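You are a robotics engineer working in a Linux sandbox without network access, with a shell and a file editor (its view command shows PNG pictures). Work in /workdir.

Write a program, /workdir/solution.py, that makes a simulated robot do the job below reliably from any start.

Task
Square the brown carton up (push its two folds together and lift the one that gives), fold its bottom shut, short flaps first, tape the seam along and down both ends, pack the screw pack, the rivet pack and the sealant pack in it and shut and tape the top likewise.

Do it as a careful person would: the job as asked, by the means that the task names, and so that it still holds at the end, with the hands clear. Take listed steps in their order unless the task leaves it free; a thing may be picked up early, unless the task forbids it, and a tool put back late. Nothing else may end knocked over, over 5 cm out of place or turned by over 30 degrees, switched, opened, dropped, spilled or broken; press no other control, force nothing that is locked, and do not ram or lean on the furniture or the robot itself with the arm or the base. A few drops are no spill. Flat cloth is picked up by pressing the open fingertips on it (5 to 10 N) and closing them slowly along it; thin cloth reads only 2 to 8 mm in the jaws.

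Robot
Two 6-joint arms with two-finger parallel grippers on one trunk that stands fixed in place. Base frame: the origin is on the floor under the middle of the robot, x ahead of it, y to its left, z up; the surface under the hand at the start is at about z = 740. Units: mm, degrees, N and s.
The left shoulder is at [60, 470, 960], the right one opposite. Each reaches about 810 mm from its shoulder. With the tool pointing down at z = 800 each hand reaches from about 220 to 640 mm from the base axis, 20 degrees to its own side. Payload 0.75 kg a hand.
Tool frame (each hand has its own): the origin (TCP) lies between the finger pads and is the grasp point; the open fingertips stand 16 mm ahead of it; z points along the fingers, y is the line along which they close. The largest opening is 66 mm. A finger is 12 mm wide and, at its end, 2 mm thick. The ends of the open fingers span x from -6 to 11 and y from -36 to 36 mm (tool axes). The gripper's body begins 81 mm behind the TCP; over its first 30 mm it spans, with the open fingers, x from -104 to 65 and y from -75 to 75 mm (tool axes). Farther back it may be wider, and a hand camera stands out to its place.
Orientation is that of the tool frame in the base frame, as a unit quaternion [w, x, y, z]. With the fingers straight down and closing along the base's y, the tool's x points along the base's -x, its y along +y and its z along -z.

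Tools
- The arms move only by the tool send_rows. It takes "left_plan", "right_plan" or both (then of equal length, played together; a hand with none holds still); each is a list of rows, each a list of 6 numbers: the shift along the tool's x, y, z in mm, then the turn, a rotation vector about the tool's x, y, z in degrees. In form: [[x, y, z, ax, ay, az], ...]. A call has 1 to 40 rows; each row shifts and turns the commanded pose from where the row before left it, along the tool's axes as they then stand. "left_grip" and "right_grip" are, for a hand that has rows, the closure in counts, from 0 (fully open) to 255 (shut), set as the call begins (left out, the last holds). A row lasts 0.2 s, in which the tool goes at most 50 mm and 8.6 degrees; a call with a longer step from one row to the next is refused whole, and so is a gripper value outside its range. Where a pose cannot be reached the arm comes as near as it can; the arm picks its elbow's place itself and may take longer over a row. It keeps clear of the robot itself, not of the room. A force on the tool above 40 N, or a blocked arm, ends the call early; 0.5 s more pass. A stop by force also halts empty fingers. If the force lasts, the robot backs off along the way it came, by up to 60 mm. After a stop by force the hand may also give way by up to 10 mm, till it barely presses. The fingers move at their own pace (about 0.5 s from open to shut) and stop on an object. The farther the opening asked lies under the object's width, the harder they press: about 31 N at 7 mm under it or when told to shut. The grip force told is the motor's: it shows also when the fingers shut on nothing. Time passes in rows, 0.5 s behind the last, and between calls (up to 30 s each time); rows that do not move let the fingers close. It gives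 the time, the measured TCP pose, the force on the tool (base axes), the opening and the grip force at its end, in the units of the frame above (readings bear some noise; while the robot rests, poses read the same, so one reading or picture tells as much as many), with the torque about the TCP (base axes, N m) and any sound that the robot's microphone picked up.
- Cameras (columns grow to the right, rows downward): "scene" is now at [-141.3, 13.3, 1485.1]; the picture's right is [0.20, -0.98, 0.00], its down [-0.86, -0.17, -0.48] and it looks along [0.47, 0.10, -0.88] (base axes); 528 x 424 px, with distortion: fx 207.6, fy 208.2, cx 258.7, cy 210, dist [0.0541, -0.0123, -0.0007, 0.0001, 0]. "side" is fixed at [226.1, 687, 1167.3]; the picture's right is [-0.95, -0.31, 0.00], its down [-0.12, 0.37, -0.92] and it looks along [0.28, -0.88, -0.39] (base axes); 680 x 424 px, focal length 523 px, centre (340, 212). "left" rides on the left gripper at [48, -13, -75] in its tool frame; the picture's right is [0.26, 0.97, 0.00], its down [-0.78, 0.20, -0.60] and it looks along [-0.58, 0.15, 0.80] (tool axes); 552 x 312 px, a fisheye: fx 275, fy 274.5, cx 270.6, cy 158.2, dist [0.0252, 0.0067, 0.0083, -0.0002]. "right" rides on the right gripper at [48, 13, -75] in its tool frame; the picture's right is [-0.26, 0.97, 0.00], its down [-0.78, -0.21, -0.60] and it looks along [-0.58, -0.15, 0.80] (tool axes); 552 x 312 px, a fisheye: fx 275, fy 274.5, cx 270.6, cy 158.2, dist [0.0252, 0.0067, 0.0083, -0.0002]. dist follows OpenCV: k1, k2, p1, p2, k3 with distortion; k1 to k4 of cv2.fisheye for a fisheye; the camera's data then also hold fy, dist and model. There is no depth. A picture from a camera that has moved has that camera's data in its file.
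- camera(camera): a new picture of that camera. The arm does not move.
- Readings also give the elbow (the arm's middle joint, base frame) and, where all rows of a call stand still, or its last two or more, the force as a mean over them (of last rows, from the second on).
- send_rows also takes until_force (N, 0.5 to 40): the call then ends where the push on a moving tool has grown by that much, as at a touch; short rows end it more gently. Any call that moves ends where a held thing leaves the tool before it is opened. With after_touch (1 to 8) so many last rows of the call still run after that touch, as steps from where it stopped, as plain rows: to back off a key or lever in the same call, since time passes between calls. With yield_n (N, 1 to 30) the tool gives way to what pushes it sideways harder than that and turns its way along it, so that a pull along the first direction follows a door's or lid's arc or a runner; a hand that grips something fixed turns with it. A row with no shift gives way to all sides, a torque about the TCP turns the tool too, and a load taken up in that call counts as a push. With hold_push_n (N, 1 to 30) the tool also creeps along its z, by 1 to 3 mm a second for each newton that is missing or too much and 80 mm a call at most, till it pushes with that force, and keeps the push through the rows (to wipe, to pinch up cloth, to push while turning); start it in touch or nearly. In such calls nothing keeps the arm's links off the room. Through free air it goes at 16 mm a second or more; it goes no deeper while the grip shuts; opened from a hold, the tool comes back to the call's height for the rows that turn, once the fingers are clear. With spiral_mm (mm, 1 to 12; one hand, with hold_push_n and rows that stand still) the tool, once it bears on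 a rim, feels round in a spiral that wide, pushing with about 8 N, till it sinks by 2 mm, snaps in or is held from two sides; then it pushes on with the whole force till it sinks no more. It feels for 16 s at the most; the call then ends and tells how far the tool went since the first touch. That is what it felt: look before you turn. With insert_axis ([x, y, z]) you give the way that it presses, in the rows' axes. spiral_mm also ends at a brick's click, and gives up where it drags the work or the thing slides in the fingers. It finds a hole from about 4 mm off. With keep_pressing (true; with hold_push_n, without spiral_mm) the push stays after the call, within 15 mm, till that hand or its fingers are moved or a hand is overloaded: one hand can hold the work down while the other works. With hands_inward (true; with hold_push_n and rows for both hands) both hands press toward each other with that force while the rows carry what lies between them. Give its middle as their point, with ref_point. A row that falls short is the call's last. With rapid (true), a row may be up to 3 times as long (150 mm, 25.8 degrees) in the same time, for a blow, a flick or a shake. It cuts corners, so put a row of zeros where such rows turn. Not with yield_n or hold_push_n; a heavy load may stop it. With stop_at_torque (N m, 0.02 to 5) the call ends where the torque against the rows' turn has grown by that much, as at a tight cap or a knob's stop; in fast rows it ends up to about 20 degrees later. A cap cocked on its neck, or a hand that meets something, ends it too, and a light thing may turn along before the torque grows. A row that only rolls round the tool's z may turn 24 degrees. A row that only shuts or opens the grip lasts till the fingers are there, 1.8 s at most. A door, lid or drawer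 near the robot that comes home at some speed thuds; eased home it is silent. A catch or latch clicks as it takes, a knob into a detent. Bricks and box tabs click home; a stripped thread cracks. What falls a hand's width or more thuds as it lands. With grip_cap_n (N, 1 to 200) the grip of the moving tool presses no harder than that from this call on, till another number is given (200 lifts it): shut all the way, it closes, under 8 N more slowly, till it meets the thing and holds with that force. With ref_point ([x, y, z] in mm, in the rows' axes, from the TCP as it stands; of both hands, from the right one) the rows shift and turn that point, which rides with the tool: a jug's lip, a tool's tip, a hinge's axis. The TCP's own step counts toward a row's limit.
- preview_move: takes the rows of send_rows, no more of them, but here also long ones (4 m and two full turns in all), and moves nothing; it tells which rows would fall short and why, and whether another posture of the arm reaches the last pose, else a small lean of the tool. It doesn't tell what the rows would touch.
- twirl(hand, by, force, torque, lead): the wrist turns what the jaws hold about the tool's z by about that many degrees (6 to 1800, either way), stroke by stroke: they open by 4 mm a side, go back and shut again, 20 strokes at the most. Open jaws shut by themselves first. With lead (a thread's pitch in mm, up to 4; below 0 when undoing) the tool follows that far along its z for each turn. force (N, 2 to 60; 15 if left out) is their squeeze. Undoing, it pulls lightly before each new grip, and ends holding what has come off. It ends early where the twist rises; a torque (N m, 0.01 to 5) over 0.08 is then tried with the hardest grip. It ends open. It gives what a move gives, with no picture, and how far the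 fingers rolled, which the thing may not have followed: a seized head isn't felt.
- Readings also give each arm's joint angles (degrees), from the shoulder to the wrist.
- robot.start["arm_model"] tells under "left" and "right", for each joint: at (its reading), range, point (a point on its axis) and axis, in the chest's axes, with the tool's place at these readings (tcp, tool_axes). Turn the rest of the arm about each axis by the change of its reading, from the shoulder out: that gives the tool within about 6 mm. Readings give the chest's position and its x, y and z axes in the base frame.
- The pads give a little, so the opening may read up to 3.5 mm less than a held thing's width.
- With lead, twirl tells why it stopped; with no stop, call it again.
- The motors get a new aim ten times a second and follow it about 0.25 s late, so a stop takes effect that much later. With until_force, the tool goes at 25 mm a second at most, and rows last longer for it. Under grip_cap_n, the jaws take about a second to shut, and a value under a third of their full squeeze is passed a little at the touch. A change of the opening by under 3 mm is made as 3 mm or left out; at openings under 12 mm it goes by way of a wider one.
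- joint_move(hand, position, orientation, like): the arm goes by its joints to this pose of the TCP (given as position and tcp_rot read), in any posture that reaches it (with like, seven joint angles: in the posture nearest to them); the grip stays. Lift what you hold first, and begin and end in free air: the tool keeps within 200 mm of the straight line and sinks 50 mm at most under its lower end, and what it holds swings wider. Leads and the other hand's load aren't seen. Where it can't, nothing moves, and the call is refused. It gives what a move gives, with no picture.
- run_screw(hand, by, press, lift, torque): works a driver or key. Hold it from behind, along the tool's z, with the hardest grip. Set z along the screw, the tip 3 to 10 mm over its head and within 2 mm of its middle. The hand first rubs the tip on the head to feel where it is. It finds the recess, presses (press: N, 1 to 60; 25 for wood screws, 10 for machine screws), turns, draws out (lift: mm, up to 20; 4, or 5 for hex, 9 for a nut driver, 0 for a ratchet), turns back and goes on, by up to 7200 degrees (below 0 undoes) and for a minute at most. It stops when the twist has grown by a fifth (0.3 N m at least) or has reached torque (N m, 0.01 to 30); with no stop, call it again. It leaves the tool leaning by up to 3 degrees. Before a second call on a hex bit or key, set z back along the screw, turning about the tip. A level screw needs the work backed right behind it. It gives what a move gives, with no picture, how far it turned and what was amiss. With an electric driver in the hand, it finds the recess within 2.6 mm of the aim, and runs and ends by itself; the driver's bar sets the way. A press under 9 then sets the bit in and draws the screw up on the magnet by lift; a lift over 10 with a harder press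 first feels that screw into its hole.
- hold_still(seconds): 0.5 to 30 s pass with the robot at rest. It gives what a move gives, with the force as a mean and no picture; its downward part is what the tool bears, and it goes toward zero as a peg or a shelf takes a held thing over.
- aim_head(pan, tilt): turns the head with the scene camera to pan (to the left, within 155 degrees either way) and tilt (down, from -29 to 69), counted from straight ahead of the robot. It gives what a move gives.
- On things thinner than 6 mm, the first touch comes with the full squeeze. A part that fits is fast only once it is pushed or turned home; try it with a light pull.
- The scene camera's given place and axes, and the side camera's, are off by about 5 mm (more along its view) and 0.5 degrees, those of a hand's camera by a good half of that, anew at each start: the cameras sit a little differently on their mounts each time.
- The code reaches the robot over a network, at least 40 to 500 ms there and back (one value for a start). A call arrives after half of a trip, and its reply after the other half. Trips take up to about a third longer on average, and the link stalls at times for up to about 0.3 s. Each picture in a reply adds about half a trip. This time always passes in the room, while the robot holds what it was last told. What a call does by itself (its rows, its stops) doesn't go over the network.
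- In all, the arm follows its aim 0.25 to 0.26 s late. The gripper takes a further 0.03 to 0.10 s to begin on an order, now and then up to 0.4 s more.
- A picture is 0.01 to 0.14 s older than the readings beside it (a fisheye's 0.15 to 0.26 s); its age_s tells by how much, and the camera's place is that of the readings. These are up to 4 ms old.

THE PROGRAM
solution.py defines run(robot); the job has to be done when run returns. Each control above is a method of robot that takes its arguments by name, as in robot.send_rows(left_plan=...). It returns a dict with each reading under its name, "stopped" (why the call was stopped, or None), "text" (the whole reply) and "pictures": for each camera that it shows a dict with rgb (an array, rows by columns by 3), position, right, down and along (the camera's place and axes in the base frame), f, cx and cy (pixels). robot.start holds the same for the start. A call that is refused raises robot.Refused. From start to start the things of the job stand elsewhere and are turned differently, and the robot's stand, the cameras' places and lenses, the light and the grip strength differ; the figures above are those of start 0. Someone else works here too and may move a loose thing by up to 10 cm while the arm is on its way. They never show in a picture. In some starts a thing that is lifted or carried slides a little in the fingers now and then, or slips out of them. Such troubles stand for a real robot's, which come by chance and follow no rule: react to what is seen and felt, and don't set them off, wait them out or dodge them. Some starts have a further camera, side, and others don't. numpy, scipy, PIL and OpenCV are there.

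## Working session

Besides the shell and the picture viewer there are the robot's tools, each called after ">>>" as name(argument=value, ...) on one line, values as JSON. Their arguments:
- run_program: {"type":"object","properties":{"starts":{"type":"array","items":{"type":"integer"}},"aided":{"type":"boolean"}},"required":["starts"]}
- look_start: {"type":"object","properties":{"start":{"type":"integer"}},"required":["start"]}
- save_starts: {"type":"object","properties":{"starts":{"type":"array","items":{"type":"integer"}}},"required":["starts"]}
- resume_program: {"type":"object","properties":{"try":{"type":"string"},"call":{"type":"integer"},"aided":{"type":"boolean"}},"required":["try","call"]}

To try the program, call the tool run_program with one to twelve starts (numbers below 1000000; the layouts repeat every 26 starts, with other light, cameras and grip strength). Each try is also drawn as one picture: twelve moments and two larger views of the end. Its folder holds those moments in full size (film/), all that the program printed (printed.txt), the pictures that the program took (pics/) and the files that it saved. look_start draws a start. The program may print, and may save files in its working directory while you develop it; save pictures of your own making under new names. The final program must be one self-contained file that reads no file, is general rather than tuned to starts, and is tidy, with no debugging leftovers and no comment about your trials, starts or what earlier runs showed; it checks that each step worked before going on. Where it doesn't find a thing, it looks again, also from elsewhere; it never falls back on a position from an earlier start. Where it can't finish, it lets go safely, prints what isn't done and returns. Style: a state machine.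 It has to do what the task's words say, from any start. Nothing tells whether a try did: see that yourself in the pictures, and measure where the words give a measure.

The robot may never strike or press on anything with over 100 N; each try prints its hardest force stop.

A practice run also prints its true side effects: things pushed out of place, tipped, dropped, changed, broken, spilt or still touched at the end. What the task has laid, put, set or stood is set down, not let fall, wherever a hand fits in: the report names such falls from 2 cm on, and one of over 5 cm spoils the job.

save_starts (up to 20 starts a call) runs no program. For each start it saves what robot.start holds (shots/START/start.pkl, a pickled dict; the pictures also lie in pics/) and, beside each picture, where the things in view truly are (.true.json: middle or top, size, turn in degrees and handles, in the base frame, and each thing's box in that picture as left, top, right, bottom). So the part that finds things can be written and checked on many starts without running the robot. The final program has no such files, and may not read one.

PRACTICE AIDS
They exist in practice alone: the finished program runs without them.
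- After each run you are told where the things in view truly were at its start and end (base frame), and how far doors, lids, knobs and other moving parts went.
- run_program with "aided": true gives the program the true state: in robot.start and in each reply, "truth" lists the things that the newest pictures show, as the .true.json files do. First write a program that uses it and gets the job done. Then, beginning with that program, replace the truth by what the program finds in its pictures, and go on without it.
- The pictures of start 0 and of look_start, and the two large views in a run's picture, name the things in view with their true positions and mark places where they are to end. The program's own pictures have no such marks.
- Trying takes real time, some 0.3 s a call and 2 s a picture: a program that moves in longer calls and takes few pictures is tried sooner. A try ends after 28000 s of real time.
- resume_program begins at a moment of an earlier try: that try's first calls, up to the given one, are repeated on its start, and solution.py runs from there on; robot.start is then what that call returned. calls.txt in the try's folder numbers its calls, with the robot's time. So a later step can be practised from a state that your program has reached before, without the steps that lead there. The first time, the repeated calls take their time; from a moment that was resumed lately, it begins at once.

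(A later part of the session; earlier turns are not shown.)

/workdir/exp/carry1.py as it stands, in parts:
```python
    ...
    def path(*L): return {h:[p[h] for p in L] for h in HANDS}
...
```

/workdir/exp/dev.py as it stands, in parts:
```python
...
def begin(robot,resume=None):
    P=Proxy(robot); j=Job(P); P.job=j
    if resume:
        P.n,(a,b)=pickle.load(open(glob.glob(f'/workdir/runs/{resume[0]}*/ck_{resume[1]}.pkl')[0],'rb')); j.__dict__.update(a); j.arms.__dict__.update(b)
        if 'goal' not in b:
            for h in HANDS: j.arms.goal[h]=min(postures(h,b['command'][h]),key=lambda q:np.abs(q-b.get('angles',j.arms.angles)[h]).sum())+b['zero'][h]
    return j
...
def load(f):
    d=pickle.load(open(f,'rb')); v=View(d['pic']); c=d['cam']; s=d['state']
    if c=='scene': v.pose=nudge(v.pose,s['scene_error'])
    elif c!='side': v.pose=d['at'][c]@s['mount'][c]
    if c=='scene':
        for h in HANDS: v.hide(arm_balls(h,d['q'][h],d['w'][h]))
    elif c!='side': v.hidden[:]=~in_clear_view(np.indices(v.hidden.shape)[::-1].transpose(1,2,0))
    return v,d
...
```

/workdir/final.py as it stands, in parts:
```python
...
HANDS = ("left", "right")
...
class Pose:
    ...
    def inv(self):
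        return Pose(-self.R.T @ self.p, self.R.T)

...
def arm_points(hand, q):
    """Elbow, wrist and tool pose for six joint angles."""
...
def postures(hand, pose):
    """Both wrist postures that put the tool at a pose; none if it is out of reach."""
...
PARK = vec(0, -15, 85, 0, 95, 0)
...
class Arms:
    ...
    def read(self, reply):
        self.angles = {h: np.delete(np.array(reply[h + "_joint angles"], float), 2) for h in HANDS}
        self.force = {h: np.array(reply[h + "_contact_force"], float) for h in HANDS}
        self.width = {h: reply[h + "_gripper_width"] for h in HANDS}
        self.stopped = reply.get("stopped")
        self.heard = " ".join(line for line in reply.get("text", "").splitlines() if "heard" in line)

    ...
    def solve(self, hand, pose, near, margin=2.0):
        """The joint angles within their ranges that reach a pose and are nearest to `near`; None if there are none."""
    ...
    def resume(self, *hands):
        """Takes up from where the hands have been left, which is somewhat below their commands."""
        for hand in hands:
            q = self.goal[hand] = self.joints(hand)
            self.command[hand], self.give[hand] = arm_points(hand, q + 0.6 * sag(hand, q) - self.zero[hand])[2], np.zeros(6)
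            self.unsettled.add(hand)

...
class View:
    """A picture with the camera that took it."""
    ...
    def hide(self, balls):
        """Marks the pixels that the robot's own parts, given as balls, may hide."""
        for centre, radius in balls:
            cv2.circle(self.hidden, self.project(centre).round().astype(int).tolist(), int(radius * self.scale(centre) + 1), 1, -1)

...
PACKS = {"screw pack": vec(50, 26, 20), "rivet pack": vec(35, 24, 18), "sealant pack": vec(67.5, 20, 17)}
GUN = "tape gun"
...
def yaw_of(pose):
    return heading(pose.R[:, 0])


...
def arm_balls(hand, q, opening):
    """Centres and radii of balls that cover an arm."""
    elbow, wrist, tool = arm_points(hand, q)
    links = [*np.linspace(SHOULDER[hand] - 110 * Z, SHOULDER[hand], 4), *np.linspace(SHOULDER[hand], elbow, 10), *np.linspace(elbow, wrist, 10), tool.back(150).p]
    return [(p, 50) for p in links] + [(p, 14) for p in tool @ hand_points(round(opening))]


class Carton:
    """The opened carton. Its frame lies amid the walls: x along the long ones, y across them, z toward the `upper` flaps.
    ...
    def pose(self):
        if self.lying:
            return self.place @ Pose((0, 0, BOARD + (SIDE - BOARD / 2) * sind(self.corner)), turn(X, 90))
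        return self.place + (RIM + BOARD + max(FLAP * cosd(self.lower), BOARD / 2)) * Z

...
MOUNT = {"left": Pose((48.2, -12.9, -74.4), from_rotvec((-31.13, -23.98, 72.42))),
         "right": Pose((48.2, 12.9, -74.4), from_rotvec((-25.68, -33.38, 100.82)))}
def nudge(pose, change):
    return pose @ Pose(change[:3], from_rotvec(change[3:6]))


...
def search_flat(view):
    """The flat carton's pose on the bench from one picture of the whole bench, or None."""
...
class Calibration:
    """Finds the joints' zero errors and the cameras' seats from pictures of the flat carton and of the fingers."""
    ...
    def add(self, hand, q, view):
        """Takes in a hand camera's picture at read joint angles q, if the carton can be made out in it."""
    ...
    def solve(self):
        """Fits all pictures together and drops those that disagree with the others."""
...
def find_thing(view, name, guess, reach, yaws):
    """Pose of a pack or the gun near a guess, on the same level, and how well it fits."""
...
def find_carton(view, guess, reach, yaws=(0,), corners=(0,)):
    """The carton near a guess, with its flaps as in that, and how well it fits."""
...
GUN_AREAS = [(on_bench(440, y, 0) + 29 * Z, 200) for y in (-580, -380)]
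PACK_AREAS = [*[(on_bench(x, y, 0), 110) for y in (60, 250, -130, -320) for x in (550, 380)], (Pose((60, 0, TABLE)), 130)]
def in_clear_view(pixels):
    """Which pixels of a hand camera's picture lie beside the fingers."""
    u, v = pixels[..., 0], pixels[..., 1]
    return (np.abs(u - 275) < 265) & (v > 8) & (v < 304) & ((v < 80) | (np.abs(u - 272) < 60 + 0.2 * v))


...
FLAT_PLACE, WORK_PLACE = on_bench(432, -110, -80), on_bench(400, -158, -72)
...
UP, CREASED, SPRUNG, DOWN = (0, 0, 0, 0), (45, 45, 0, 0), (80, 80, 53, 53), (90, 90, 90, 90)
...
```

View /workdir/v/a.png

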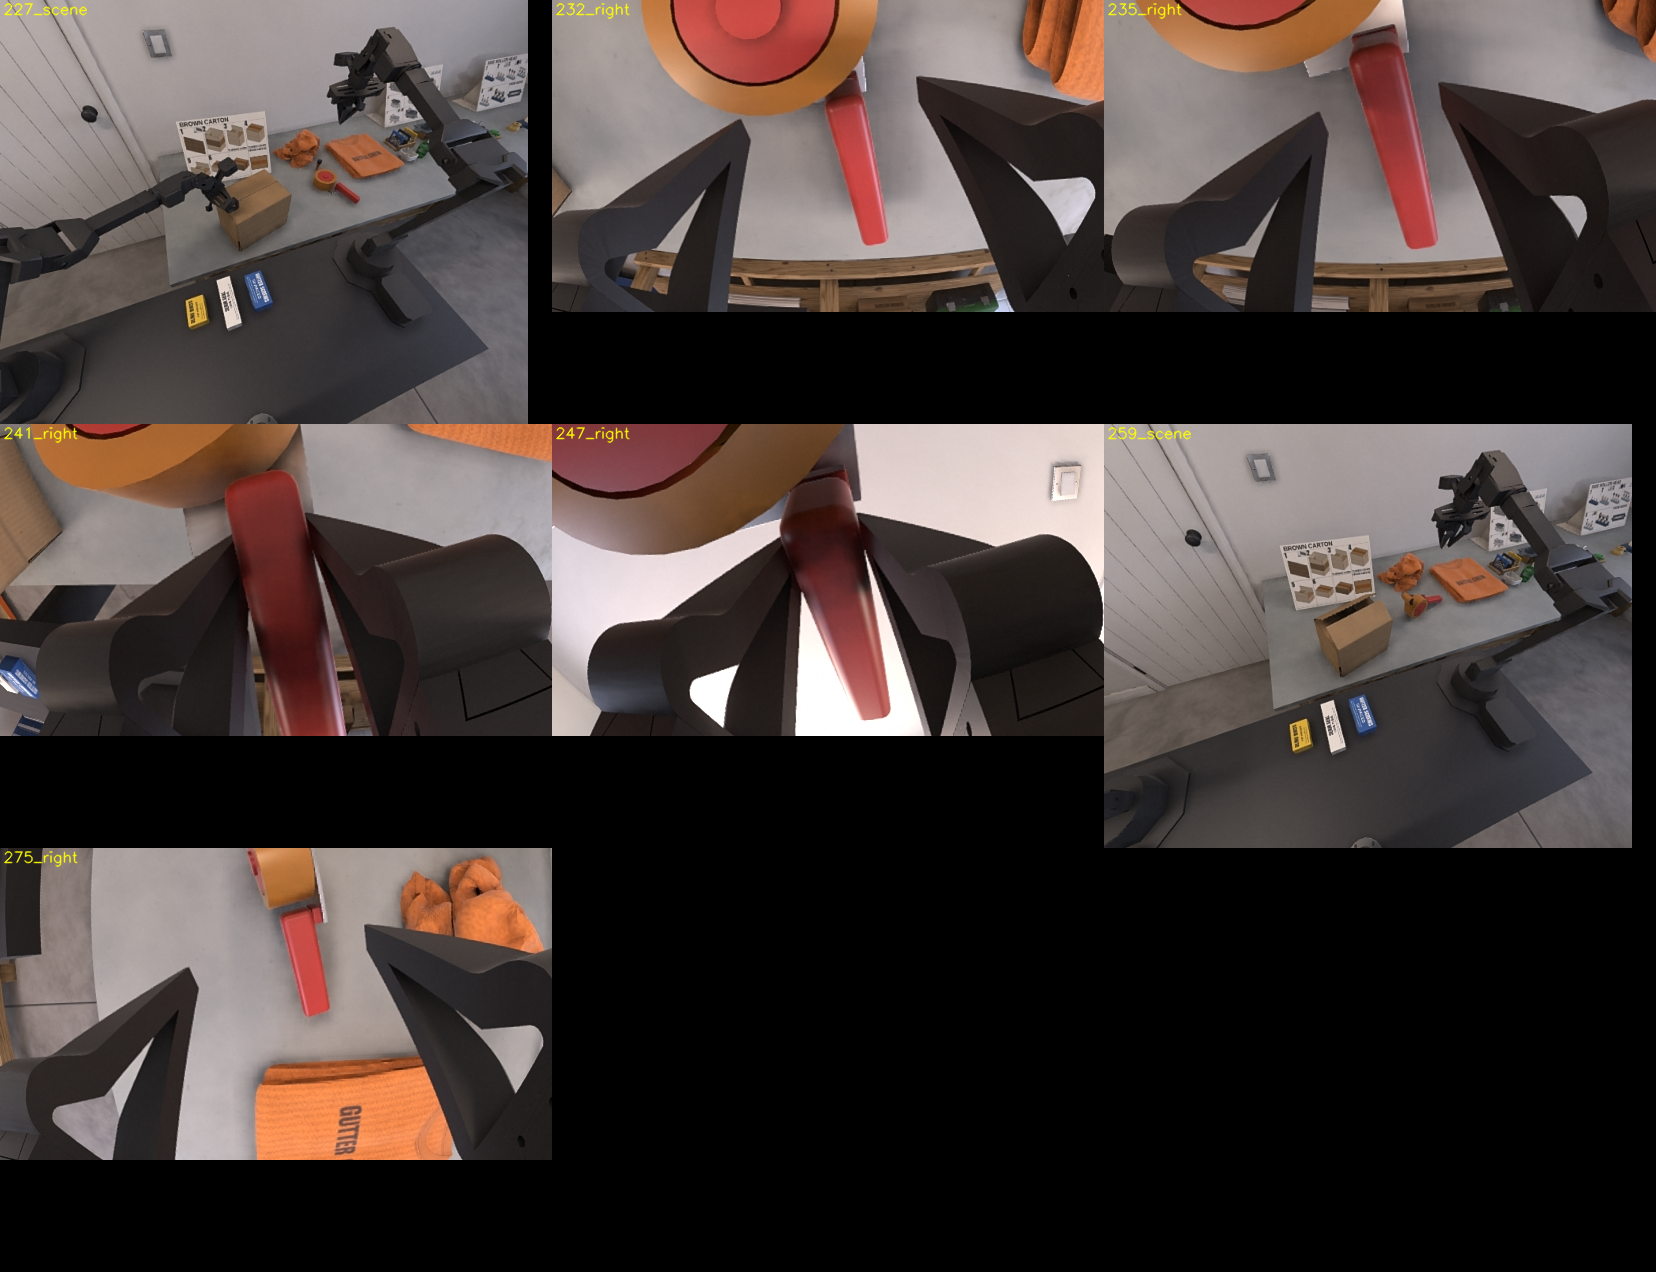

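```bash
cd /workdir && P=runs/114_start266/pics; cat runs/114_start266/printed.txt; ls $P | grep scene.png | tr '\n' ' '; cat src/fit.py
```

```text
clear_bench: the sealant pack has not come along
000_scene.png 007_scene.png 008_scene.png 060_scene.png 061_scene.png 062_scene.png 063_scene.png 086_scene.png 087_scene.png 088_scene.png 110_scene.png 111_scene.png 112_scene.png 132_scene.png 133_scene.png 134_scene.png 155_scene.png 156_scene.png 157_scene.png 158_scene.png 159_scene.png 160_scene.png 166_scene.png 167_scene.png 176_scene.png 177_scene.png 184_scene.png 185_scene.png 186_scene.png 187_scene.png 192_scene.png 193_scene.png 198_scene.png 199_scene.png 211_scene.png 221_scene.png 227_scene.png 232_scene.png 242_scene.png 245_scene.png 263_scene.png 264_scene.png 320_scene.png 331_scene.png 337_scene.png 343_scene.png 345_scene.png 346_scene.png 347_scene.png 348_scene.png 361_scene.png 368_scene.png 373_scene.png 374_scene.png 375_scene.png 388_scene.png 395_scene.png 400_scene.png 401_scene.png 415_scene.png 422_scene.png 427_scene.png 432_scene.png 433_scene.png 449_scene.png 450_scene.png 501_scene.png 510_scene.png # ---------------------------------------------------------------- fitting solid things to pictures

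def silhouette(view, solids):
    """How many of some convex solids, each given by its corners, cover each pixel; two at the most."""
    blank = np.zeros(view.light.shape, np.uint8)
    hulls = [cv2.convexHull((16 * view.project(corners)).astype(np.int32)) for corners in solids]
    return np.minimum(sum(cv2.fillConvexPoly(blank.copy(), hull, 1, shift=4) for hull in hulls), 2)


class Fit:
    """Fits a thing to the pixels of its colour. `solids` gives its convex parts for the numbers x, y, yaw and maybe more."""

    def __init__(self, view, colour, solids):
        self.view, self.colour, self.solids = view, colour.astype(np.float32), solids

    def slide(self, numbers, reach):
        """The best place within some millimetres for the silhouette as it is, and its score."""
        view, solids = self.view, self.solids(*numbers)
        cover, middle = silhouette(view, solids), np.concatenate(solids).mean(0)
        around = cv2.distanceTransform((cover == 0).astype(np.uint8), cv2.DIST_L2, 3) < 20 * view.scale(middle)
        (u, v, w, h), r = cv2.boundingRect(around.astype(np.uint8)), int(reach * view.scale(middle))
        if not w:
            return 0.0, numbers
        evidence = np.pad((self.colour - 0.4) * (1 - view.hidden), r)[v:v + h + 2 * r, u:u + w + 2 * r]
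        pattern = np.where(cover > 0, cover, -1.5 * around)[v:v + h, u:u + w].astype(np.float32)
        _, score, _, corner = cv2.minMaxLoc(cv2.matchTemplate(evidence, pattern, cv2.TM_CCORR))
        shift = view.at_height(view.project(middle) + corner - r, middle[2]) - middle
        return score, np.r_[numbers[:2] + shift[:2], numbers[2:]]

    def search(self, guesses, reach):
        rough = sorted((self.slide(vec(*guess), reach) for guess in guesses), key=lambda found: -found[0])
        return max((self.slide(numbers, 15) for _, numbers in rough[:20]), key=lambda found: found[0])[1]

    def rim(self, numbers):
        """Unhidden points of the silhouette's rim, as weights of the solids' corners, with their pixels and outward normals."""
        view, solids = self.view, self.solids(*numbers)
        corners, first, weights, normals = np.concatenate(solids), 0, [], []
        pixels, one = view.project(corners), np.eye(len(corners))
        for solid in solids:
            hull = first + cv2.convexHull(pixels[first:first + len(solid)].astype(np.float32), returnPoints=False).ravel()
            for a, b in zip(hull, np.roll(hull, -1)):
                du, dv = pixels[b] - pixels[a]
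                count = int(np.hypot(du, dv) / 2.5)
                weights += [one[a] + (k + 0.5) / count * (one[b] - one[a]) for k in range(count)]
                normals += [unit((dv, -du)) for _ in range(count)]
            first += len(solid)
        weights, normals = np.array(weights), np.array(normals)
        pixels = view.project(weights @ corners)
        covered = sample(silhouette(view, solids), pixels + (1.5 + 3 * view.scale(corners[0])) * normals) > 0
        free = ~covered & (sample(view.hidden, pixels + 2 * normals, 1) + sample(view.hidden, pixels - 2 * normals, 1) < 0.5)
        return weights[free], pixels[free], normals[free]

    def refine(self, numbers, spread):
        """The numbers with which the rim lies on the colour's border, and the share of the rim that then does."""
        view, start, share = self.view, numbers, 0.0
        near = 1 + view.scale(self.solids(*numbers)[0][0])
        for reach in near * vec(5, 3, 2, 2):
            weights, pixels, normals = self.rim(numbers)
            if len(pixels) < 10:
                return numbers, 0.0
            scan = Scan(pixels, normals, reach)
            at_border = ramp(np.maximum(scan(self.colour, -2), scan(self.colour, -3.5)) - scan(self.colour, 2.5), 0.1, 0.5)
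            step = np.linalg.norm(scan(view.hues, 0.75) - scan(view.hues, -0.75), axis=2)
            i, found, normals = scan.best(np.sqrt(step) * at_border * (scan(view.hidden, 2) < 0.5), 0.25)
            errors = lambda n: ((view.project(weights[i] @ np.concatenate(self.solids(*n))) - found) * normals).sum(1)
            numbers = least_squares(lambda n: np.r_[errors(n) * 3 / reach, (n - start) / spread], numbers, loss="cauchy", x_scale=spread, max_nfev=8).x
            share = (np.abs(errors(numbers)) < near).sum() / len(pixels)
        return numbers, share


def colour_of(name, view, place):
    """How much each pixel has the colour of a pack or of the gun's red parts, judged against what lies around a place."""
    def around(image, percent):
        return np.percentile(np.r_[0, (values := view.ground_map(image * (1 - view.hidden), place, (160, 160), 5))[values != 0]], percent)

    if name == GUN:
        return ramp(view.red - view.yellow, 0.3, 0.6)
    if name == "rivet pack":
        return ramp(view.yellow - 1.5 * view.red, 0.15, 0.5) * ramp(view.red, -0.05, 0.05)
    if name == "screw pack":
        return ramp(around(view.brown, 50) - view.brown, 0.12, 0.35) * ramp(view.light, 0.15, 0.3)
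    white = view.light * (np.abs(view.brown) < 0.22)
    dim, bright = around(white, (50, 98))
    return ramp(white, 0.8 * dim + 0.2 * bright, 0.45 * dim + 0.55 * bright + 1e-3)


def coloured_parts(name, pose):
    if name == GUN:
        handle = np.concatenate([CORNERS * half for half in ((64, 11.5, 11.4), (64, 7.5, 15.4))]) + (-86.7, -18, 0)
        return [pose @ handle, pose @ [(36.5 + 37 * cosd(a), 9.7 + 37 * sind(a), 24.5) for a in range(0, 360, 15)]]
    corners = pack_block(name, pose).corners()
    return [corners, corners[1::2]]


def find_thing(view, name, guess, reach, yaws):
    """Pose of a pack or the gun near a guess, on the same level, and how well it fits."""
    level = lambda x, y, yaw: Pose((x, y, guess.p[2]), turn(Z, yaw))
    fit = Fit(view, colour_of(name, view, guess), lambda *numbers: coloured_parts(name, level(*numbers)))
    numbers = vec(*guess.p[:2], yaw_of(guess))
    for far in (reach, 20) if reach else ():
        numbers = fit.search([(*numbers[:2], yaw_of(guess) + yaw) for yaw in yaws], far)
    numbers, share = fit.refine(numbers, vec(20, 20, 10))
    return level(*numbers), share


def spill(view, name, pose):
    """How far a thing's colour goes on around it, as it does where a part of something larger has been mistaken for it."""
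    away = cv2.distanceTransform((silhouette(view, coloured_parts(name, pose)) == 0).astype(np.uint8), cv2.DIST_L2, 3)
    return np.r_[0, colour_of(name, view, pose)[(away > 1.5) & (away < 25 * view.scale(pose.p))]].mean()


def find_carton(view, guess, reach, yaws=(0,), corners=(0,)):
    """The carton near a guess, with its flaps as in that, and how well it fits."""
    shape = lambda x, y, yaw, corner=guess.corner: guess.but(place=on_bench(x, y, yaw), corner=corner)
    fit = Fit(view, view.card_in_glare, lambda *numbers: [panel.corners() for panel in shape(*numbers).panels()])
    count = 3 + (len(corners) > 1)
    numbers = fit.search([(*guess.place.p[:2], yaw_of(guess.place) + yaw, guess.corner + corner)[:count] for yaw in yaws for corner in corners], reach)
    numbers, share = fit.refine(numbers, vec(20, 20, 8, 10)[:count])
    return shape(*numbers), share


def support(view, carton):
    """By how many pixels of a carton's silhouette those that look like cardboard outnumber the others."""
    covered = silhouette(view, [panel.corners() for panel in carton.panels()]) > 0
    return ((2 * view.card_in_glare - 1) * (1 - view.hidden))[covered].sum()
```

```bash
cd /workdir && P=runs/114_start266/pics; python3 - <<'X'
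import cv2,numpy as np
P='runs/114_start266/pics/'
ims=[]
for n in (155,159,166,167,176,177,184,192,198,211,263,510):
    im=cv2.imread(P+f'{n:03d}_scene.png')[110:270,170:410]
    im=cv2.resize(im,None,fx=2,fy=2,interpolation=cv2.INTER_CUBIC); cv2.putText(im,str(n),(5,20),0,0.7,(0,255,255),2); ims.append(im)
cv2.imwrite('v/a.png',np.vstack([np.hstack(ims[i:i+3]) for i in range(0,12,3)]))
X
cat src/calib.py | head -80; cat exp/snag.py
```

```text
# ---------------------------------------------------------------- fitting outlines to pictures

MOUNT = {"left": Pose((48.2, -12.9, -74.4), from_rotvec((-31.13, -23.98, 72.42))),
         "right": Pose((48.2, 12.9, -74.4), from_rotvec((-25.68, -33.38, 100.82)))}


def nudge(pose, change):
    return pose @ Pose(change[:3], from_rotvec(change[3:6]))


class Outline:
    """Points on straight edges, each with the edge's direction and the side on which the outside lies."""

    def __init__(self, edges):
        rows = [(vec(*a) + f * (vec(*b) - a), unit(vec(*b) - a), out)
                for a, b, out, count in edges for f in (np.arange(count) + 0.5) / count]
        self.points, self.along, self.out = np.array(rows, float).transpose(1, 0, 2)

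    def in_view(self, view, pose):
        pixels = view.project(pose @ self.points)
        along = view.project(pose @ (self.points + self.along)) - pixels
        normals = np.stack([-along[:, 1], along[:, 0]], 1) / (np.linalg.norm(along, axis=1, keepdims=True) + 1e-9)
        out = view.project(pose @ (self.points + self.out)) - pixels
        return pixels, normals * np.sign((out * normals).sum(1))[:, None]


class Scan:
    """Looks for an edge along short lines that cross the expected one."""

    def __init__(self, pixels, normals, reach):
        self.pixels, self.normals, self.reach = pixels, normals, reach
        self.steps = np.arange(-reach, reach + 0.1, 0.5)

    def __call__(self, image, offset, outside=0):
        return sample(image, self.pixels[:, None] + (self.steps + offset)[None, :, None] * self.normals[:, None], outside)

    def border(self, mask, depth):
        """How much like the mask's border each place is."""
        return np.mean([self(mask, -d) - self(mask, d) for d in np.arange(0.5, depth)], 0)

    def contrast(self, view):
        return np.sqrt(np.linalg.norm(self(view.smooth, 1) - self(view.smooth, -1), axis=2) / 60)

    def best(self, score, least):
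        """The lines that have an edge, its pixel on each, and their normals."""
        j = (score * np.exp(-0.5 * (self.steps / (1.5 * self.reach)) ** 2)).argmax(1)
        i = np.flatnonzero((score[np.arange(len(j)), j] > least) & (j > 0) & (j < len(self.steps) - 1))
        a, b, c = (score[i, j[i] + k] for k in (-1, 0, 1))
        along = self.steps[j[i]] + 0.5 * np.clip(0.5 * (a - c) / np.minimum(a - 2 * b + c, -1e-6), -1, 1)
        return i, self.pixels[i] + along[:, None] * self.normals[i], self.normals[i]


def flat_outline(slots):
    """Edges of the flat carton's upper layer, from the middle of the wall that lies underneath."""
    edges = []
    for s in (-1, 1):
        edges += [((-116.7, 50 * s, 7.4), (-116.7, 132.5 * s, 7.4), -X, 8), ((-116.7, 132.5 * s, 7.4), (47, 132.5 * s, 13.1), s * Y, 14),
                  ((52.8, 136.3 * s, 13.3), (287, 136.3 * s, 13.3), s * Y, 20), ((287, 52 * s, 13.3), (287, 136.3 * s, 13.3), X, 8)]
        if slots:
            edges += [((47, 52 * s, 13.1), (47, 132 * s, 13.1), X, 8), ((52.8, 52 * s, 13.3), (52.8, 132 * s, 13.3), -X, 8)]
    return Outline(edges)


FLAT_RIM, FLAT_TOP, FLAT_MIDDLE = flat_outline(False), flat_outline(True), vec(85, 0, 12)
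FINGERS = Outline([edge for s in (-1, 1) for edge in (((-3.5, 34 * s, 12), (-14, 36.7 * s, -20), -X, 8),
                                                      ((10.5, 38 * s, 8), (17.3, 48.5 * s, -22.3), X, 8))])


def match_flat(view, pose, reach):
    """Points of the flat carton's outline with the pixels and normals of the edges found near them."""
    outline = FLAT_RIM if reach > 6 else FLAT_TOP
    scan = Scan(*outline.in_view(view, pose), reach)
    if reach > 6:
        score = scan.border(view.card, 8)
    else:
        score = scan.contrast(view) * (scan(view.card, -2) > 0.6) * (scan(view.light, -2) > 0.85 * scan(view.light, -7))
    i, pixels, normals = scan.best(score * (scan(view.dark, 4, 1) < 0.5), 0.45)
    return outline.points[i], pixels, normals


import sys; sys.path.insert(0,'/workdir/exp')
from aid import *
def slide(j,shift,step=10):
    arms=j.arms; flat=j.see_flat(); shift=flat.R@shift; shares=np.linspace(0,1,2)
    way=[flat@(75,0,14)+s*shift for s in shares]; yaws=heading(way[1]-SHOULDER['right'])+0*shares
    arms.go(42, grip=dict(right=SHUT), right=arms.posture("right", on_flat(way[0] + 55 * Z, yaws[0])))
    arms.go(8, right=[on_flat(way[0], yaws[0], -force * Z) for force in (0, 4, 8)])
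    way = np.array(way) + np.clip(arms.at("right") @ FINGERTIP - way[0], -8, 8) * Z
    slide = [on_flat(b, yaw, 3 * unit(b - a) - 7 * Z) for a, b, yaw in zip(way, way[1:], yaws[1:])]
    arms.go(step, right=[on_flat(way[0], yaws[0], -5 * Z), *slide, on_flat(way[-1], yaws[-1], -5 * Z), on_flat(way[-1] + 20 * Z, yaws[-1])])
    arms.go(42, right=[on_flat(way[-1] + 75 * Z, yaws[-1]), PARK])
def look(j): j.look_from('right',vec(500,-470,980),vec(660,-520,740))
def sweep(j,first,force=8,out=(20,25),length=110):
    arms=j.arms; flat=j.see_flat()
    def at(hand,point,force=0): return on_flat(point,heading(point-SHOULDER[hand]),-force*Z,hand)
    hold=flat@(-98,-108,10); cloth=flat@(294+out[0],137+out[1],4); away=unit(first@(294,137,0)-flat@(294,137,0))
    arms.go(42,grip={h:SHUT for h in HANDS},left=arms.posture('left',at('left',hold+55*Z)),right=arms.posture('right',at('right',cloth+70*Z)))
    arms.go(8,left=[at('left',hold),at('left',hold,14)],right=[at('right',cloth),at('right',cloth,force)]); peek(j,'right')
    end=cloth+length*away
    arms.go(8,right=[at('right',cloth,force).pushing(4*away),at('right',end,force).pushing(4*away)]); peek(j,'right')
    arms.go(20,left=at('left',hold+60*Z),right=[at('right',end),at('right',end+75*Z)])
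    j.park(*HANDS)
```

View /workdir/v/a.png

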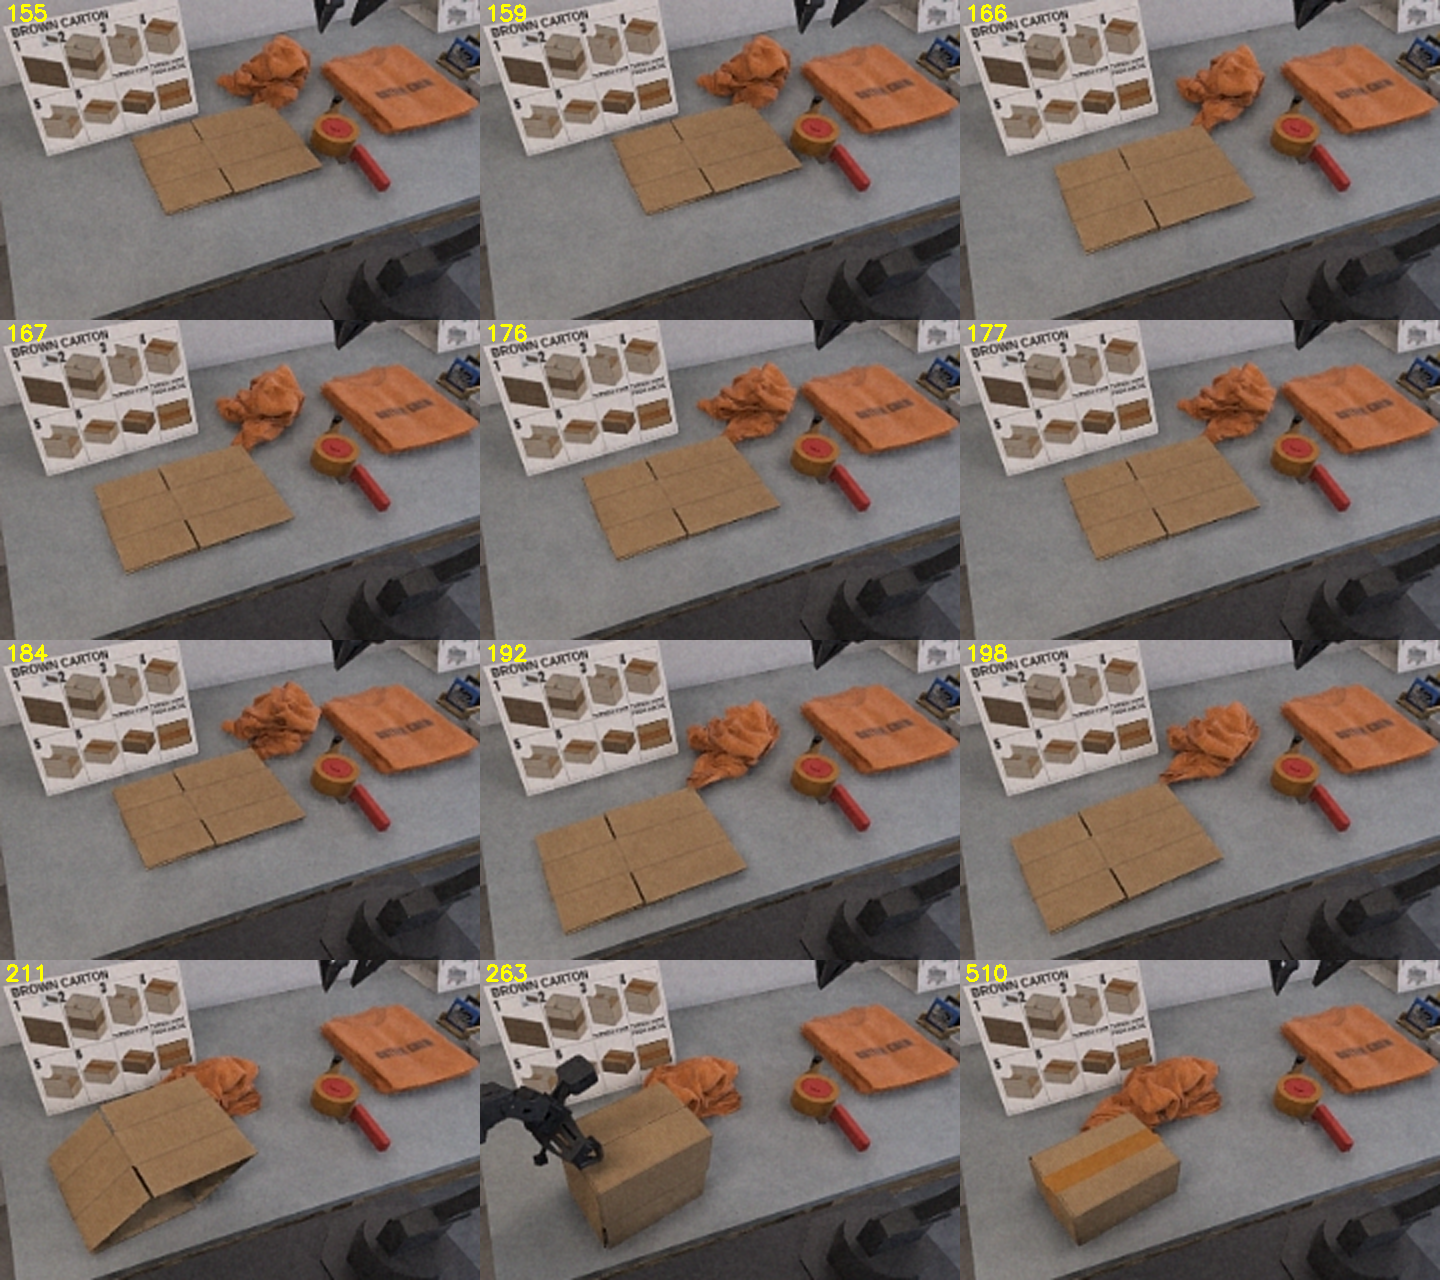

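```bash
cd /workdir && sed -n 80,200p src/calib.py; cat src/view.py; cat exp/geo.py | head -40; cat dry.py | head -60
```

```text
def misses(view, pose, matches):
    points, pixels, normals = matches
    return ((view.project(pose @ points) - pixels) * normals).sum(1)


def search_flat(view):
    """The flat carton's pose on the bench from one picture of the whole bench, or None."""
    best = (0.55, None)
    for yaw in range(-180, 0, 3):
        frame = on_bench(450, -200, yaw) + 12 * Z
        card = view.ground_map(view.card, frame, (800, 800), 8)
        score = 2.1 * cv2.blur(card, (33, 51)) - 1.5 * cv2.blur(card, (39, 57))
        i, j = np.unravel_index(score.argmax(), score.shape)
        if score[i, j] > best[0]:
            best = (score[i, j], frame @ Pose((8 * i - 800, 8 * j - 800, 0)))
    if best[1] is None:
        return None

    def slot_darkness(pose):
        strips = [view.ground_map(view.light, pose @ Pose((50, y, 13)), (16, 35), 2).mean(1) for y in (-92, 92)]
        return sum(np.median(strip) - strip.min() for strip in strips)

    return max((refine_flat(view, best[1] @ Pose(R=turn(Z, half)) @ Pose(-FLAT_MIDDLE)) for half in (0, 180)), key=slot_darkness)


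def refine_flat(view, pose):
    start = vec(*pose.p[:2], heading(pose.R[:, 0]))
    x = start
    for reach in (8, 4, 2.5):
        matches = match_flat(view, on_bench(*x), reach)
        x = least_squares(lambda x: np.r_[misses(view, on_bench(*x), matches) * 5 / reach, (x - start) / 30], x, loss="cauchy").x
    return on_bench(*x)


class Calibration:
    """Finds the joints' zero errors and the cameras' seats from pictures of the flat carton and of the fingers."""

    ARM_SPREAD = vec(1.8, 0.9, 0.9, 4, 2.5, 4, 3, 3, 5, 0.35, 0.35, 0.35)
    SPREAD = np.r_[ARM_SPREAD, ARM_SPREAD, 5, 5, 8, 0.5, 0.5, 0.5, 40, 40, 5]

    def __init__(self, scene, flat):
        self.scene, self.scene_pose, self.first_flat = scene, scene.pose, flat
        self.shots = []
        self.x = np.zeros(len(self.SPREAD))
        self.apply(self.x)

    def apply(self, x):
        x = x * self.SPREAD
        self.zero = {h: x[12 * k:12 * k + 6] for k, h in enumerate(HANDS)}
        self.mount = {h: nudge(MOUNT[h], x[12 * k + 6:]) for k, h in enumerate(HANDS)}
        self.scene_error = x[24:30]
        self.scene.pose = nudge(self.scene_pose, self.scene_error)
        self.flat = self.first_flat @ Pose((x[30], x[31], 0), turn(Z, x[32]))
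        self.tools = [arm_points(hand, q + self.zero[hand])[2] for hand, q, _, _, _ in self.shots]
        for tool, (hand, _, view, _, _) in zip(self.tools, self.shots):
            view.pose = tool @ self.mount[hand]

    def add(self, hand, q, view):
        """Takes in a hand camera's picture at read joint angles q, if the carton can be made out in it."""
        view.pose = MOUNT[hand]
        scan = Scan(*FINGERS.in_view(view, Pose()), 26)
        i, pixels, normals = scan.best(scan.border(view.light, 2) * (scan(view.dark, -4) > 0.5) * (scan(view.dark, -8) > 0.5)
                                       * (scan(view.dark, 5) + scan(view.dark, 14) < 0.5), 0.15)
        fingers = FINGERS.points[i], pixels, normals
        told, change = arm_points(hand, q + self.zero[hand])[2] @ self.mount[hand], np.zeros(6)
        for reach in (45, 25, 15, 8, 5, 3, 2.5):
            view.pose = nudge(told, change)
            matches = match_flat(view, self.flat, reach)

            def residuals(c):
                view.pose = nudge(told, c)
                return np.r_[misses(view, self.flat, matches) * 5 / reach, c[:3] / 15, c[3:] / 5]

            change = least_squares(residuals, change, loss="cauchy").x
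        view.pose = nudge(told, change)
        good = np.abs(misses(view, self.flat, matches)) < 1.0
        if good.sum() >= 70:
            self.shots.append((hand, q, view, tuple(m[good] for m in matches), fingers))

    def count(self, hand):
        return sum(shot[0] == hand for shot in self.shots)

    def residuals(self, x):
        self.apply(x)
        parts = [x, misses(self.scene, self.flat, self.scene_matches)]
        for tool, (_, _, view, carton, fingers) in zip(self.tools, self.shots):
            parts += [misses(view, self.flat, carton) / 3, misses(view, tool, fingers) / 3]
        return np.concatenate(parts)

    def solve(self):
        """Fits all pictures together and drops those that disagree with the others."""
        while True:
            self.apply(self.x)
            self.scene_matches = match_flat(self.scene, refine_flat(self.scene, self.flat), 2.5)
            for loss in ("soft_l1", "cauchy"):
                self.x = least_squares(self.residuals, self.x, loss=loss, max_nfev=12).x
            self.apply(self.x)
            errors = [np.abs(misses(view, self.flat, carton)).mean() for _, _, view, carton, _ in self.shots]
            if max(errors, default=0) < 1.6:
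                return errors
            del self.shots[int(np.argmax(errors))]
# ---------------------------------------------------------------- cameras

def without_cast(rgb):
    """A picture with its nearly grey parts made grey."""
    tints = (rgb / rgb.mean(2, keepdims=True))[(np.ptp(np.log(rgb), axis=2) < 0.22) & (rgb.mean(2) > 40)]
    return rgb / np.median(tints, axis=0) if len(tints) else rgb


class View:
    """A picture with the camera that took it."""

    def __init__(self, picture):
        self.rgb = np.asarray(picture["rgb"], np.uint8)
        R = np.column_stack([picture["right"], picture["down"], picture["along"]])
        self.pose = Pose(picture["position"], Rotation.from_matrix(R).as_matrix())
        self.focal = vec(picture["f"], picture.get("fy", picture["f"]))
        self.centre = vec(picture["cx"], picture["cy"])
        self.fisheye = picture.get("model") == "fisheye"
        self.dist = np.array(list(picture.get("dist", [])) + [0.0] * 5)[:5]
        self.smooth = without_cast(cv2.GaussianBlur(self.rgb.astype(np.float32), (0, 0), 0.7) + 4)
        logs = np.log(self.smooth)
        self.red, self.yellow = logs[..., 0] - logs[..., 1], logs[..., 1] - logs[..., 2]
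        self.brown, self.off_brown = 0.55 * self.red + 0.83 * self.yellow, 0.83 * self.red - 0.55 * self.yellow
        self.light = self.smooth.max(2) / np.float32(np.percentile(self.smooth, 85))
        self.hues = np.dstack([3 * np.diff(self.smooth), self.smooth.mean(2)]) / self.smooth.mean()
        brownish = ramp(self.brown, 0.66, 0.58) * ramp(np.abs(self.off_brown), 0.08, 0.05) * ramp(self.light, 0.15, 0.25)
        self.card, self.card_in_glare = brownish * ramp(self.brown, 0.21, 0.29), brownish * ramp(self.brown, 0.11, 0.17)
        self.dark = cv2.morphologyEx(((self.light < 0.55) & (self.brown < 0.25)).astype(np.float32), cv2.MORPH_OPEN,
                                     np.ones((5, 5)))
        self.hidden = np.zeros(self.light.shape, np.float32)

    def project(self, points):
        c = (np.asarray(points, float) - self.pose.p) @ self.pose.R
        k = self.dist
        if self.fisheye:
            r = np.maximum(np.hypot(c[..., 0], c[..., 1]), 1e-9)
            t = np.arctan2(r, c[..., 2])
            s = t * (1 + k[0] * t ** 2 + k[1] * t ** 4 + k[2] * t ** 6 + k[3] * t ** 8) / r
            return c[..., :2] * s[..., None] * self.focal + self.centre
        depth = np.maximum(c[..., 2], 1e-3)
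        x, y = c[..., 0] / depth, c[..., 1] / depth
        r2 = np.minimum(x * x + y * y, 4.0)
        s = 1 + k[0] * r2 + k[1] * r2 ** 2 + k[4] * r2 ** 3
        u = x * s + 2 * k[2] * x * y + k[3] * (r2 + 2 * x * x)
        v = y * s + k[2] * (r2 + 2 * y * y) + 2 * k[3] * x * y
        return np.stack([u, v], -1) * self.focal + self.centre

    def scale(self, point):
        """Pixels per millimetre at a point."""
        offset = point - self.pose.p
        return self.focal[0] / (np.linalg.norm(offset) if self.fisheye else max(offset @ self.pose.R[:, 2], 50))

    def hide(self, balls):
        """Marks the pixels that the robot's own parts, given as balls, may hide."""
        for centre, radius in balls:
            cv2.circle(self.hidden, self.project(centre).round().astype(int).tolist(), int(radius * self.scale(centre) + 1), 1, -1)

    def rays(self, pixels):
        pixels = np.asarray(pixels, float)
        K = np.array([[self.focal[0], 0, self.centre[0]], [0, self.focal[1], self.centre[1]], [0, 0, 1]])
        flat = pixels.reshape(-1, 1, 2)
        n = cv2.fisheye.undistortPoints(flat, K, self.dist[:4]) if self.fisheye else cv2.undistortPoints(flat, K, self.dist)
        d = np.concatenate([n.reshape(-1, 2), np.ones((len(flat), 1))], 1) @ self.pose.R.T
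        return (d / np.linalg.norm(d, axis=1, keepdims=True)).reshape(pixels.shape[:-1] + (3,))

    def at_height(self, pixels, z):
        d = self.rays(pixels)
        return self.pose.p + d * ((z - self.pose.p[2]) / d[..., 2])[..., None]

    def ground_map(self, image, pose, half, cell):
        """An image of this view laid out on the x-y plane of a pose: rows along x, columns along y."""
        x, y = np.meshgrid(*(np.arange(-h, h + cell / 2, cell) for h in half), indexing="ij")
        return sample(image, self.project(pose @ np.stack([x, y, 0 * x], -1)))


def sample(image, pixels, outside=0):
    pixels = np.asarray(pixels, np.float32)
    grid = pixels if pixels.ndim == 3 else pixels[None]
    values = cv2.remap(image, grid[..., 0], grid[..., 1], cv2.INTER_LINEAR, borderValue=outside)
    return values if pixels.ndim == 3 else values[0]


def ramp(value, zero, one):
    return np.clip((value - zero) / (one - zero), 0, 1)
# offline geometry: hand and carton models, clearances, drawing
import sys; sys.path.insert(0,'/workdir/exp')
from dev import *
import itertools
def hexa(a,b):
    "two rectangles (z,x0,x1,y0,y1)"
    return np.array([(x,y,r[0]) for r in (a,b) for x in r[1:3] for y in r[3:5]],float)
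def boxp(P,h): return P@(np.array([(x,y,z) for z in(-1,1) for x in(-1,1) for y in(-1,1)])*vec(*h))
EDGES=[(i,k) for i in range(8) for k in range(i) if bin(i^k).count('1')==1]
def hand_parts(hand,w):
    P={}; g=w/2
    for s,n in((1,'+'),(-1,'-')):
        r=[(16,-2,10,s*g,s*(g+2)),(-21,-14,17,s*(g+3.7),s*(g+15.5)),(-72,-24,26,s*(g+8),s*(g+34))]
        P['tip'+n]=hexa(r[0],r[1]); P['fing'+n]=hexa(r[1],r[2])
    P['rail']=hexa((-77,-30,30,-62,62),(-98,-32,32,-62,62))
    P['motor']=hexa((-98,-36,20,-22,22),(-135,-36,20,-22,22))
    P['d405']=boxp(Pose((-87.4,0,-115),turn(Y,25)),(21,21,13))
    P['arm405']=hexa((-112,-70,-36,-15,15),(-140,-80,-36,-15,15))
    P['eye']=boxp(MOUNT[hand]@Pose((0,0,-10)),(12,12,10))
    P['wrist']=hexa((-135,-25,25,-28,28),(-215,-25,25,-28,28))
    return P
def cloud(c,n=5):
    t=np.linspace(0,1,n); W=np.array([[(a if i&4 else 1-a)*(b if i&2 else 1-b)*(d if i&1 else 1-d) for i in range(8)] for a in t for b in t for d in t]); return W@c
def carton_parts(B,th=90,**fl):
    "B: centre of tube; x along long wall, y to the top flaps, z front->back wall. fl: lb rb fb Kb lt rt ft Kt flap angles"
    e=vec(cosd(th),0,sind(th)); n=vec(sind(th),0,-cosd(th)); P={}
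    for k,c,al,out,L,piv in(('f',-85*e,X,-Z,120,50.4),('K',85*e,X,Z,120,50.4),('l',-120*X,e,-n,85,46.8),('r',120*X,e,n,85,46.8)):
        W=Pose(c+1.8*out,np.column_stack([np.cross(Y,out),Y,out])); P[k+'w']=(B@W,vec(L,piv,1.8))
        for s,m in((-1,'b'),(1,'t')):
            P[k+m]=(B@W@Pose((0,s*piv,0),turn(X,-s*fl.get(k+m,0)))@Pose((0,s*43,0)),vec(L-3,43,1.8))
    return P
def sdf(pts,box):
    d=np.abs(box[0].inv()@pts)-box[1]; return np.linalg.norm(np.maximum(d,0),axis=1)+np.minimum(d.max(1),0)
def clear(hand,T,w,parts,lim=12,skip=()):
    o=[]
    for n,c in hand_parts(hand,w).items():
        if n.rstrip('+-') in skip: continue
        p=T@cloud(c,7); d,k=min([(sdf(p,b).min(),k) for k,b in parts.items()]+[(p[:,2].min()-740,'bench'),(sdf(p,(Pose((-300,0,800)),vec(500,900,33))).min(),'table')])
        if d<lim: o.append(f'{n}/{k}:{d:.0f}')
    return ' '.join(o)
#!/usr/bin/env python3
# kinematic dry run of solution.py: prints the joint angles after each move with -v
import sys,os,runpy; sys.path.insert(0,'/workdir/exp'); os.makedirs('/tmp/dry',exist_ok=True); os.chdir('/tmp/dry'); open('log.txt','w')
import dev; from dev import *
def ik(h,T,q): return min((q+wrap(o-q) for o in postures(h,T) or [q]),key=lambda o:np.abs(o-q).sum())
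class Fake:
    Refused=KeyError; least=3
    def __init__(s):
        s.start=pickle.load(open('/workdir/shots/75/start.pkl' if os.path.exists('/workdir/shots/75') else '/workdir/shots/23/start.pkl','rb')); s.a=Arms(s); s.t=0
    def reply(s,**k):
        r=dict(s.start,text='heard rip',stopped=None,clock=s.t)
        for h in HANDS:
            c=s.a.command[h]; q=s.a.angles[h]
            r.update({h+'_position':c.p,h+'_tcp_rot':np.roll(Rotation.from_matrix(c.R).as_quat(),1),h+'_joint angles':np.insert(q-sag(h,q),2,0),h+'_gripper_width':s.a.width[h]})
        return r
    def send_rows(s,**k):
        o=''; QQ={}
        for h in HANDS:
            if h+'_grip' in k: s.a.width[h]=max(s.least,66*(1-k[h+'_grip']/255))
            Q=[]
            for row in k.get(h+'_plan',[]):
                s.a.command[h]=nudge(s.a.command[h],row); s.a.angles[h]=ik(h,s.a.command[h],s.a.angles[h]); Q.append(s.a.angles[h])
            if Q: QQ[h]=Q=np.array(Q); n=len(Q); o+=f' {h[0]} {s.a.command[h].p.round()} {Q[-1].round()} |J5|>{np.abs(Q[:,4]).min():.0f}'
        s.t+=n*.2+.7; assert s.t<1500
        import geo
        best=min(geo.apart(*[geo.body(h,QQ[h][i] if h in QQ else s.a.angles[h],s.a.width[h]) for h in HANDS]) for i in range(n))
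        if best[0]<25: print(f't{s.t:.0f} !! arms gap',*best)
        for h in QQ:
            P=np.concatenate([arm_points(h,q)[2]@hand_points(round(s.a.width[h])) for q in QQ[h]]); d=ROBOT_TABLE.distance(P)
            if d<15 or P[:,2].min()<745: print(f't{s.t:.0f} !! {h} table {d:.0f} lowest {P[:,2].min():.0f}')
        if '-v' in sys.argv: print(f't{s.t:.0f}',' '.join(o.replace('.','').split()))
        return s.reply()
    def camera(s,camera):
        r=s.reply(); r['pictures']=dict(r['pictures']); r['pictures'].setdefault(camera,r['pictures']['scene']); r['truth']=s.truth; return r
    def __getattr__(s,n): return s.reply
F=Fake(); b=dev.begin
def begin(robot,resume=None):
    F.truth=[]
    if resume: F.truth=[t for f in sorted(glob.glob(f'/workdir/runs/{resume[0]}*/p[0-9]*.pkl')) if int(f.split('/p')[-1][:3])<=resume[1] for t in pickle.load(open(f,'rb'))['truth'].values()]
    j=b(robot,resume); F.a.command=dict(j.arms.command); F.a.angles=dict(j.arms.angles)
    for h in HANDS: F.a.angles[h]=ik(h,F.a.command[h],F.a.angles[h])
    j.arms.read(F.reply()); return j
dev.begin=begin
runpy.run_path('/workdir/solution.py')['run'](F); print('dry ok, time',round(F.t))
```

```bash
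cd /workdir && python3 - <<'X'
s=open('exp/dev.py').read()
s=s.replace("        if 'goal' not in b:\n","        if 'command' not in b: j.arms.resume(*HANDS)\n        elif 'goal' not in b:\n")
open('exp/dev.py','w').write(s)
X
cat > exp/restate.py <<'X'
# rebuilds the job's state from a clean run's pictures: restate.py RUN_startN
import sys; sys.path.insert(0,'/workdir/exp')
from dev import *
def pictures(run):
    D=f'/workdir/runs/{run}/'; calls=[int(l.split()[0]) for l in open(D+'calls.txt') if l.split()[-1]=='camera']
    F=[f for f in sorted(glob.glob(D+'pics/*.png')) if '/000_' not in f]; assert len(F)==len(calls),(len(F),len(calls))
    return [(c,f.split('_')[-1][:-4],f) for c,f in zip(calls,F)]
def raw(f): return View(dict(json.load(open(f[:-3]+'json')),rgb=cv2.imread(f)[:,:,::-1]))
def read_joints(h,v): return min(postures(h,v.pose@MOUNT[h].inv()),key=lambda q:np.abs(q-PARK).sum())
def scene(f,err=np.zeros(6),hands=HANDS):
    v=raw(f); v.pose=nudge(v.pose,err); v.hide(b for h in hands for b in arm_balls(h,PARK,66)); return v
def handview(f,h,S):
    v=raw(f); v.pose=arm_points(h,read_joints(h,v)+S['zero'][h])[2]@S['mount'][h]; v.hidden[:]=~in_clear_view(np.dstack(np.indices(v.hidden.shape)[::-1])); return v
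def calibration(run):
    name=f'/workdir/runs/{run}/cal.pkl'
    if not os.path.exists(name):
        P=pictures(run); flat=search_flat(scene(P[0][2])); fit=Calibration(scene(P[1][2]),flat)
        for c,h,f in P[2:]:
            if h=='scene': break
            v=raw(f); q=read_joints(h,v); v.hidden[:]=~in_clear_view(np.dstack(np.indices(v.hidden.shape)[::-1])); fit.add(h,q,v)
        print('errors',np.round(fit.solve(),2))
        pickle.dump(dict(zero=fit.zero,mount=fit.mount,scene_error=fit.scene_error,flat=flat),open(name,'wb'))
    return pickle.load(open(name,'rb'))
def save(run,call,**more):
    S=calibration(run); zero=S.pop('zero')
    pickle.dump((call,({**S,'calibrated':True,**more},dict(zero=zero))),open(f'/workdir/runs/{run}/ck_{call}.pkl','wb'))
X
cat > /tmp/a.py <<'X'
import sys; sys.path.insert(0,'/workdir/exp')
from restate import *
r='114_start262'; S=calibration(r); print(S['zero']); P=pictures(r); f={c:f for c,h,f in P}
v=scene(f[195],S['scene_error'],['right']); carton,sh=find_carton(v,Carton(WORK_PLACE,upper=DOWN),40,(-4,0,4)); print(carton.place.p,yaw_of(carton.place),sh)
g,sh=find_thing(v,GUN,*GUN_AREAS[0],range(-90,270,12)); print(g.p,yaw_of(g),sh)
things={GUN:g,**{n:find_thing(v,n,*PACK_AREAS[-1],range(-90,90,12))[0] for n in PACKS}}
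for c in (194,214,215,224): save(r,c,carton=carton,things=things,gun_home=g)
r='114_start266'; S=calibration(r); print(S['zero']); print([(c,f[-13:-4]) for c,h,f in pictures(r) if 110<c<175])
X
python3 /tmp/a.py
```

```text
errors [0.2 0.3 0.3 0.3 0.2 0.3 0.2 0.2 0.2 0.2 0.2 0.2]
{'left': array([ 0.9,  0.3, -0. , -2.4, -0. , -1.2]), 'right': array([-0.4, -0.2,  0.2,  1.1,  0.5, -0.1])}
[ 399.6 -183.3  740. ] -75.52319991062738 0.9085714285714286
[ 477.6 -617.7  769. ] 13.430159345195872 0.9583333333333334
errors [0.2 0.4 0.3 0.2 0.3 0.2 0.2 0.2 0.2 0.2 0.2 0.2]
{'left': array([-1.1, -0. , -0.1,  2.1,  0.3, -3.7]), 'right': array([ 0.7,  0. , -0. , -1. , -1.5, -1.9])}
[(114, '138_right'), (117, '142_right'), (129, '155_scene'), (130, '156_scene'), (131, '157_scene'), (132, '158_scene'), (133, '159_scene'), (134, '160_scene'), (139, '166_scene'), (140, '167_scene'), (148, '176_scene'), (149, '177_scene'), (155, '184_scene'), (156, '185_scene'), (157, '186_scene'), (158, '187_scene'), (163, '192_scene'), (164, '193_scene'), (169, '198_scene'), (170, '199_scene')]
```

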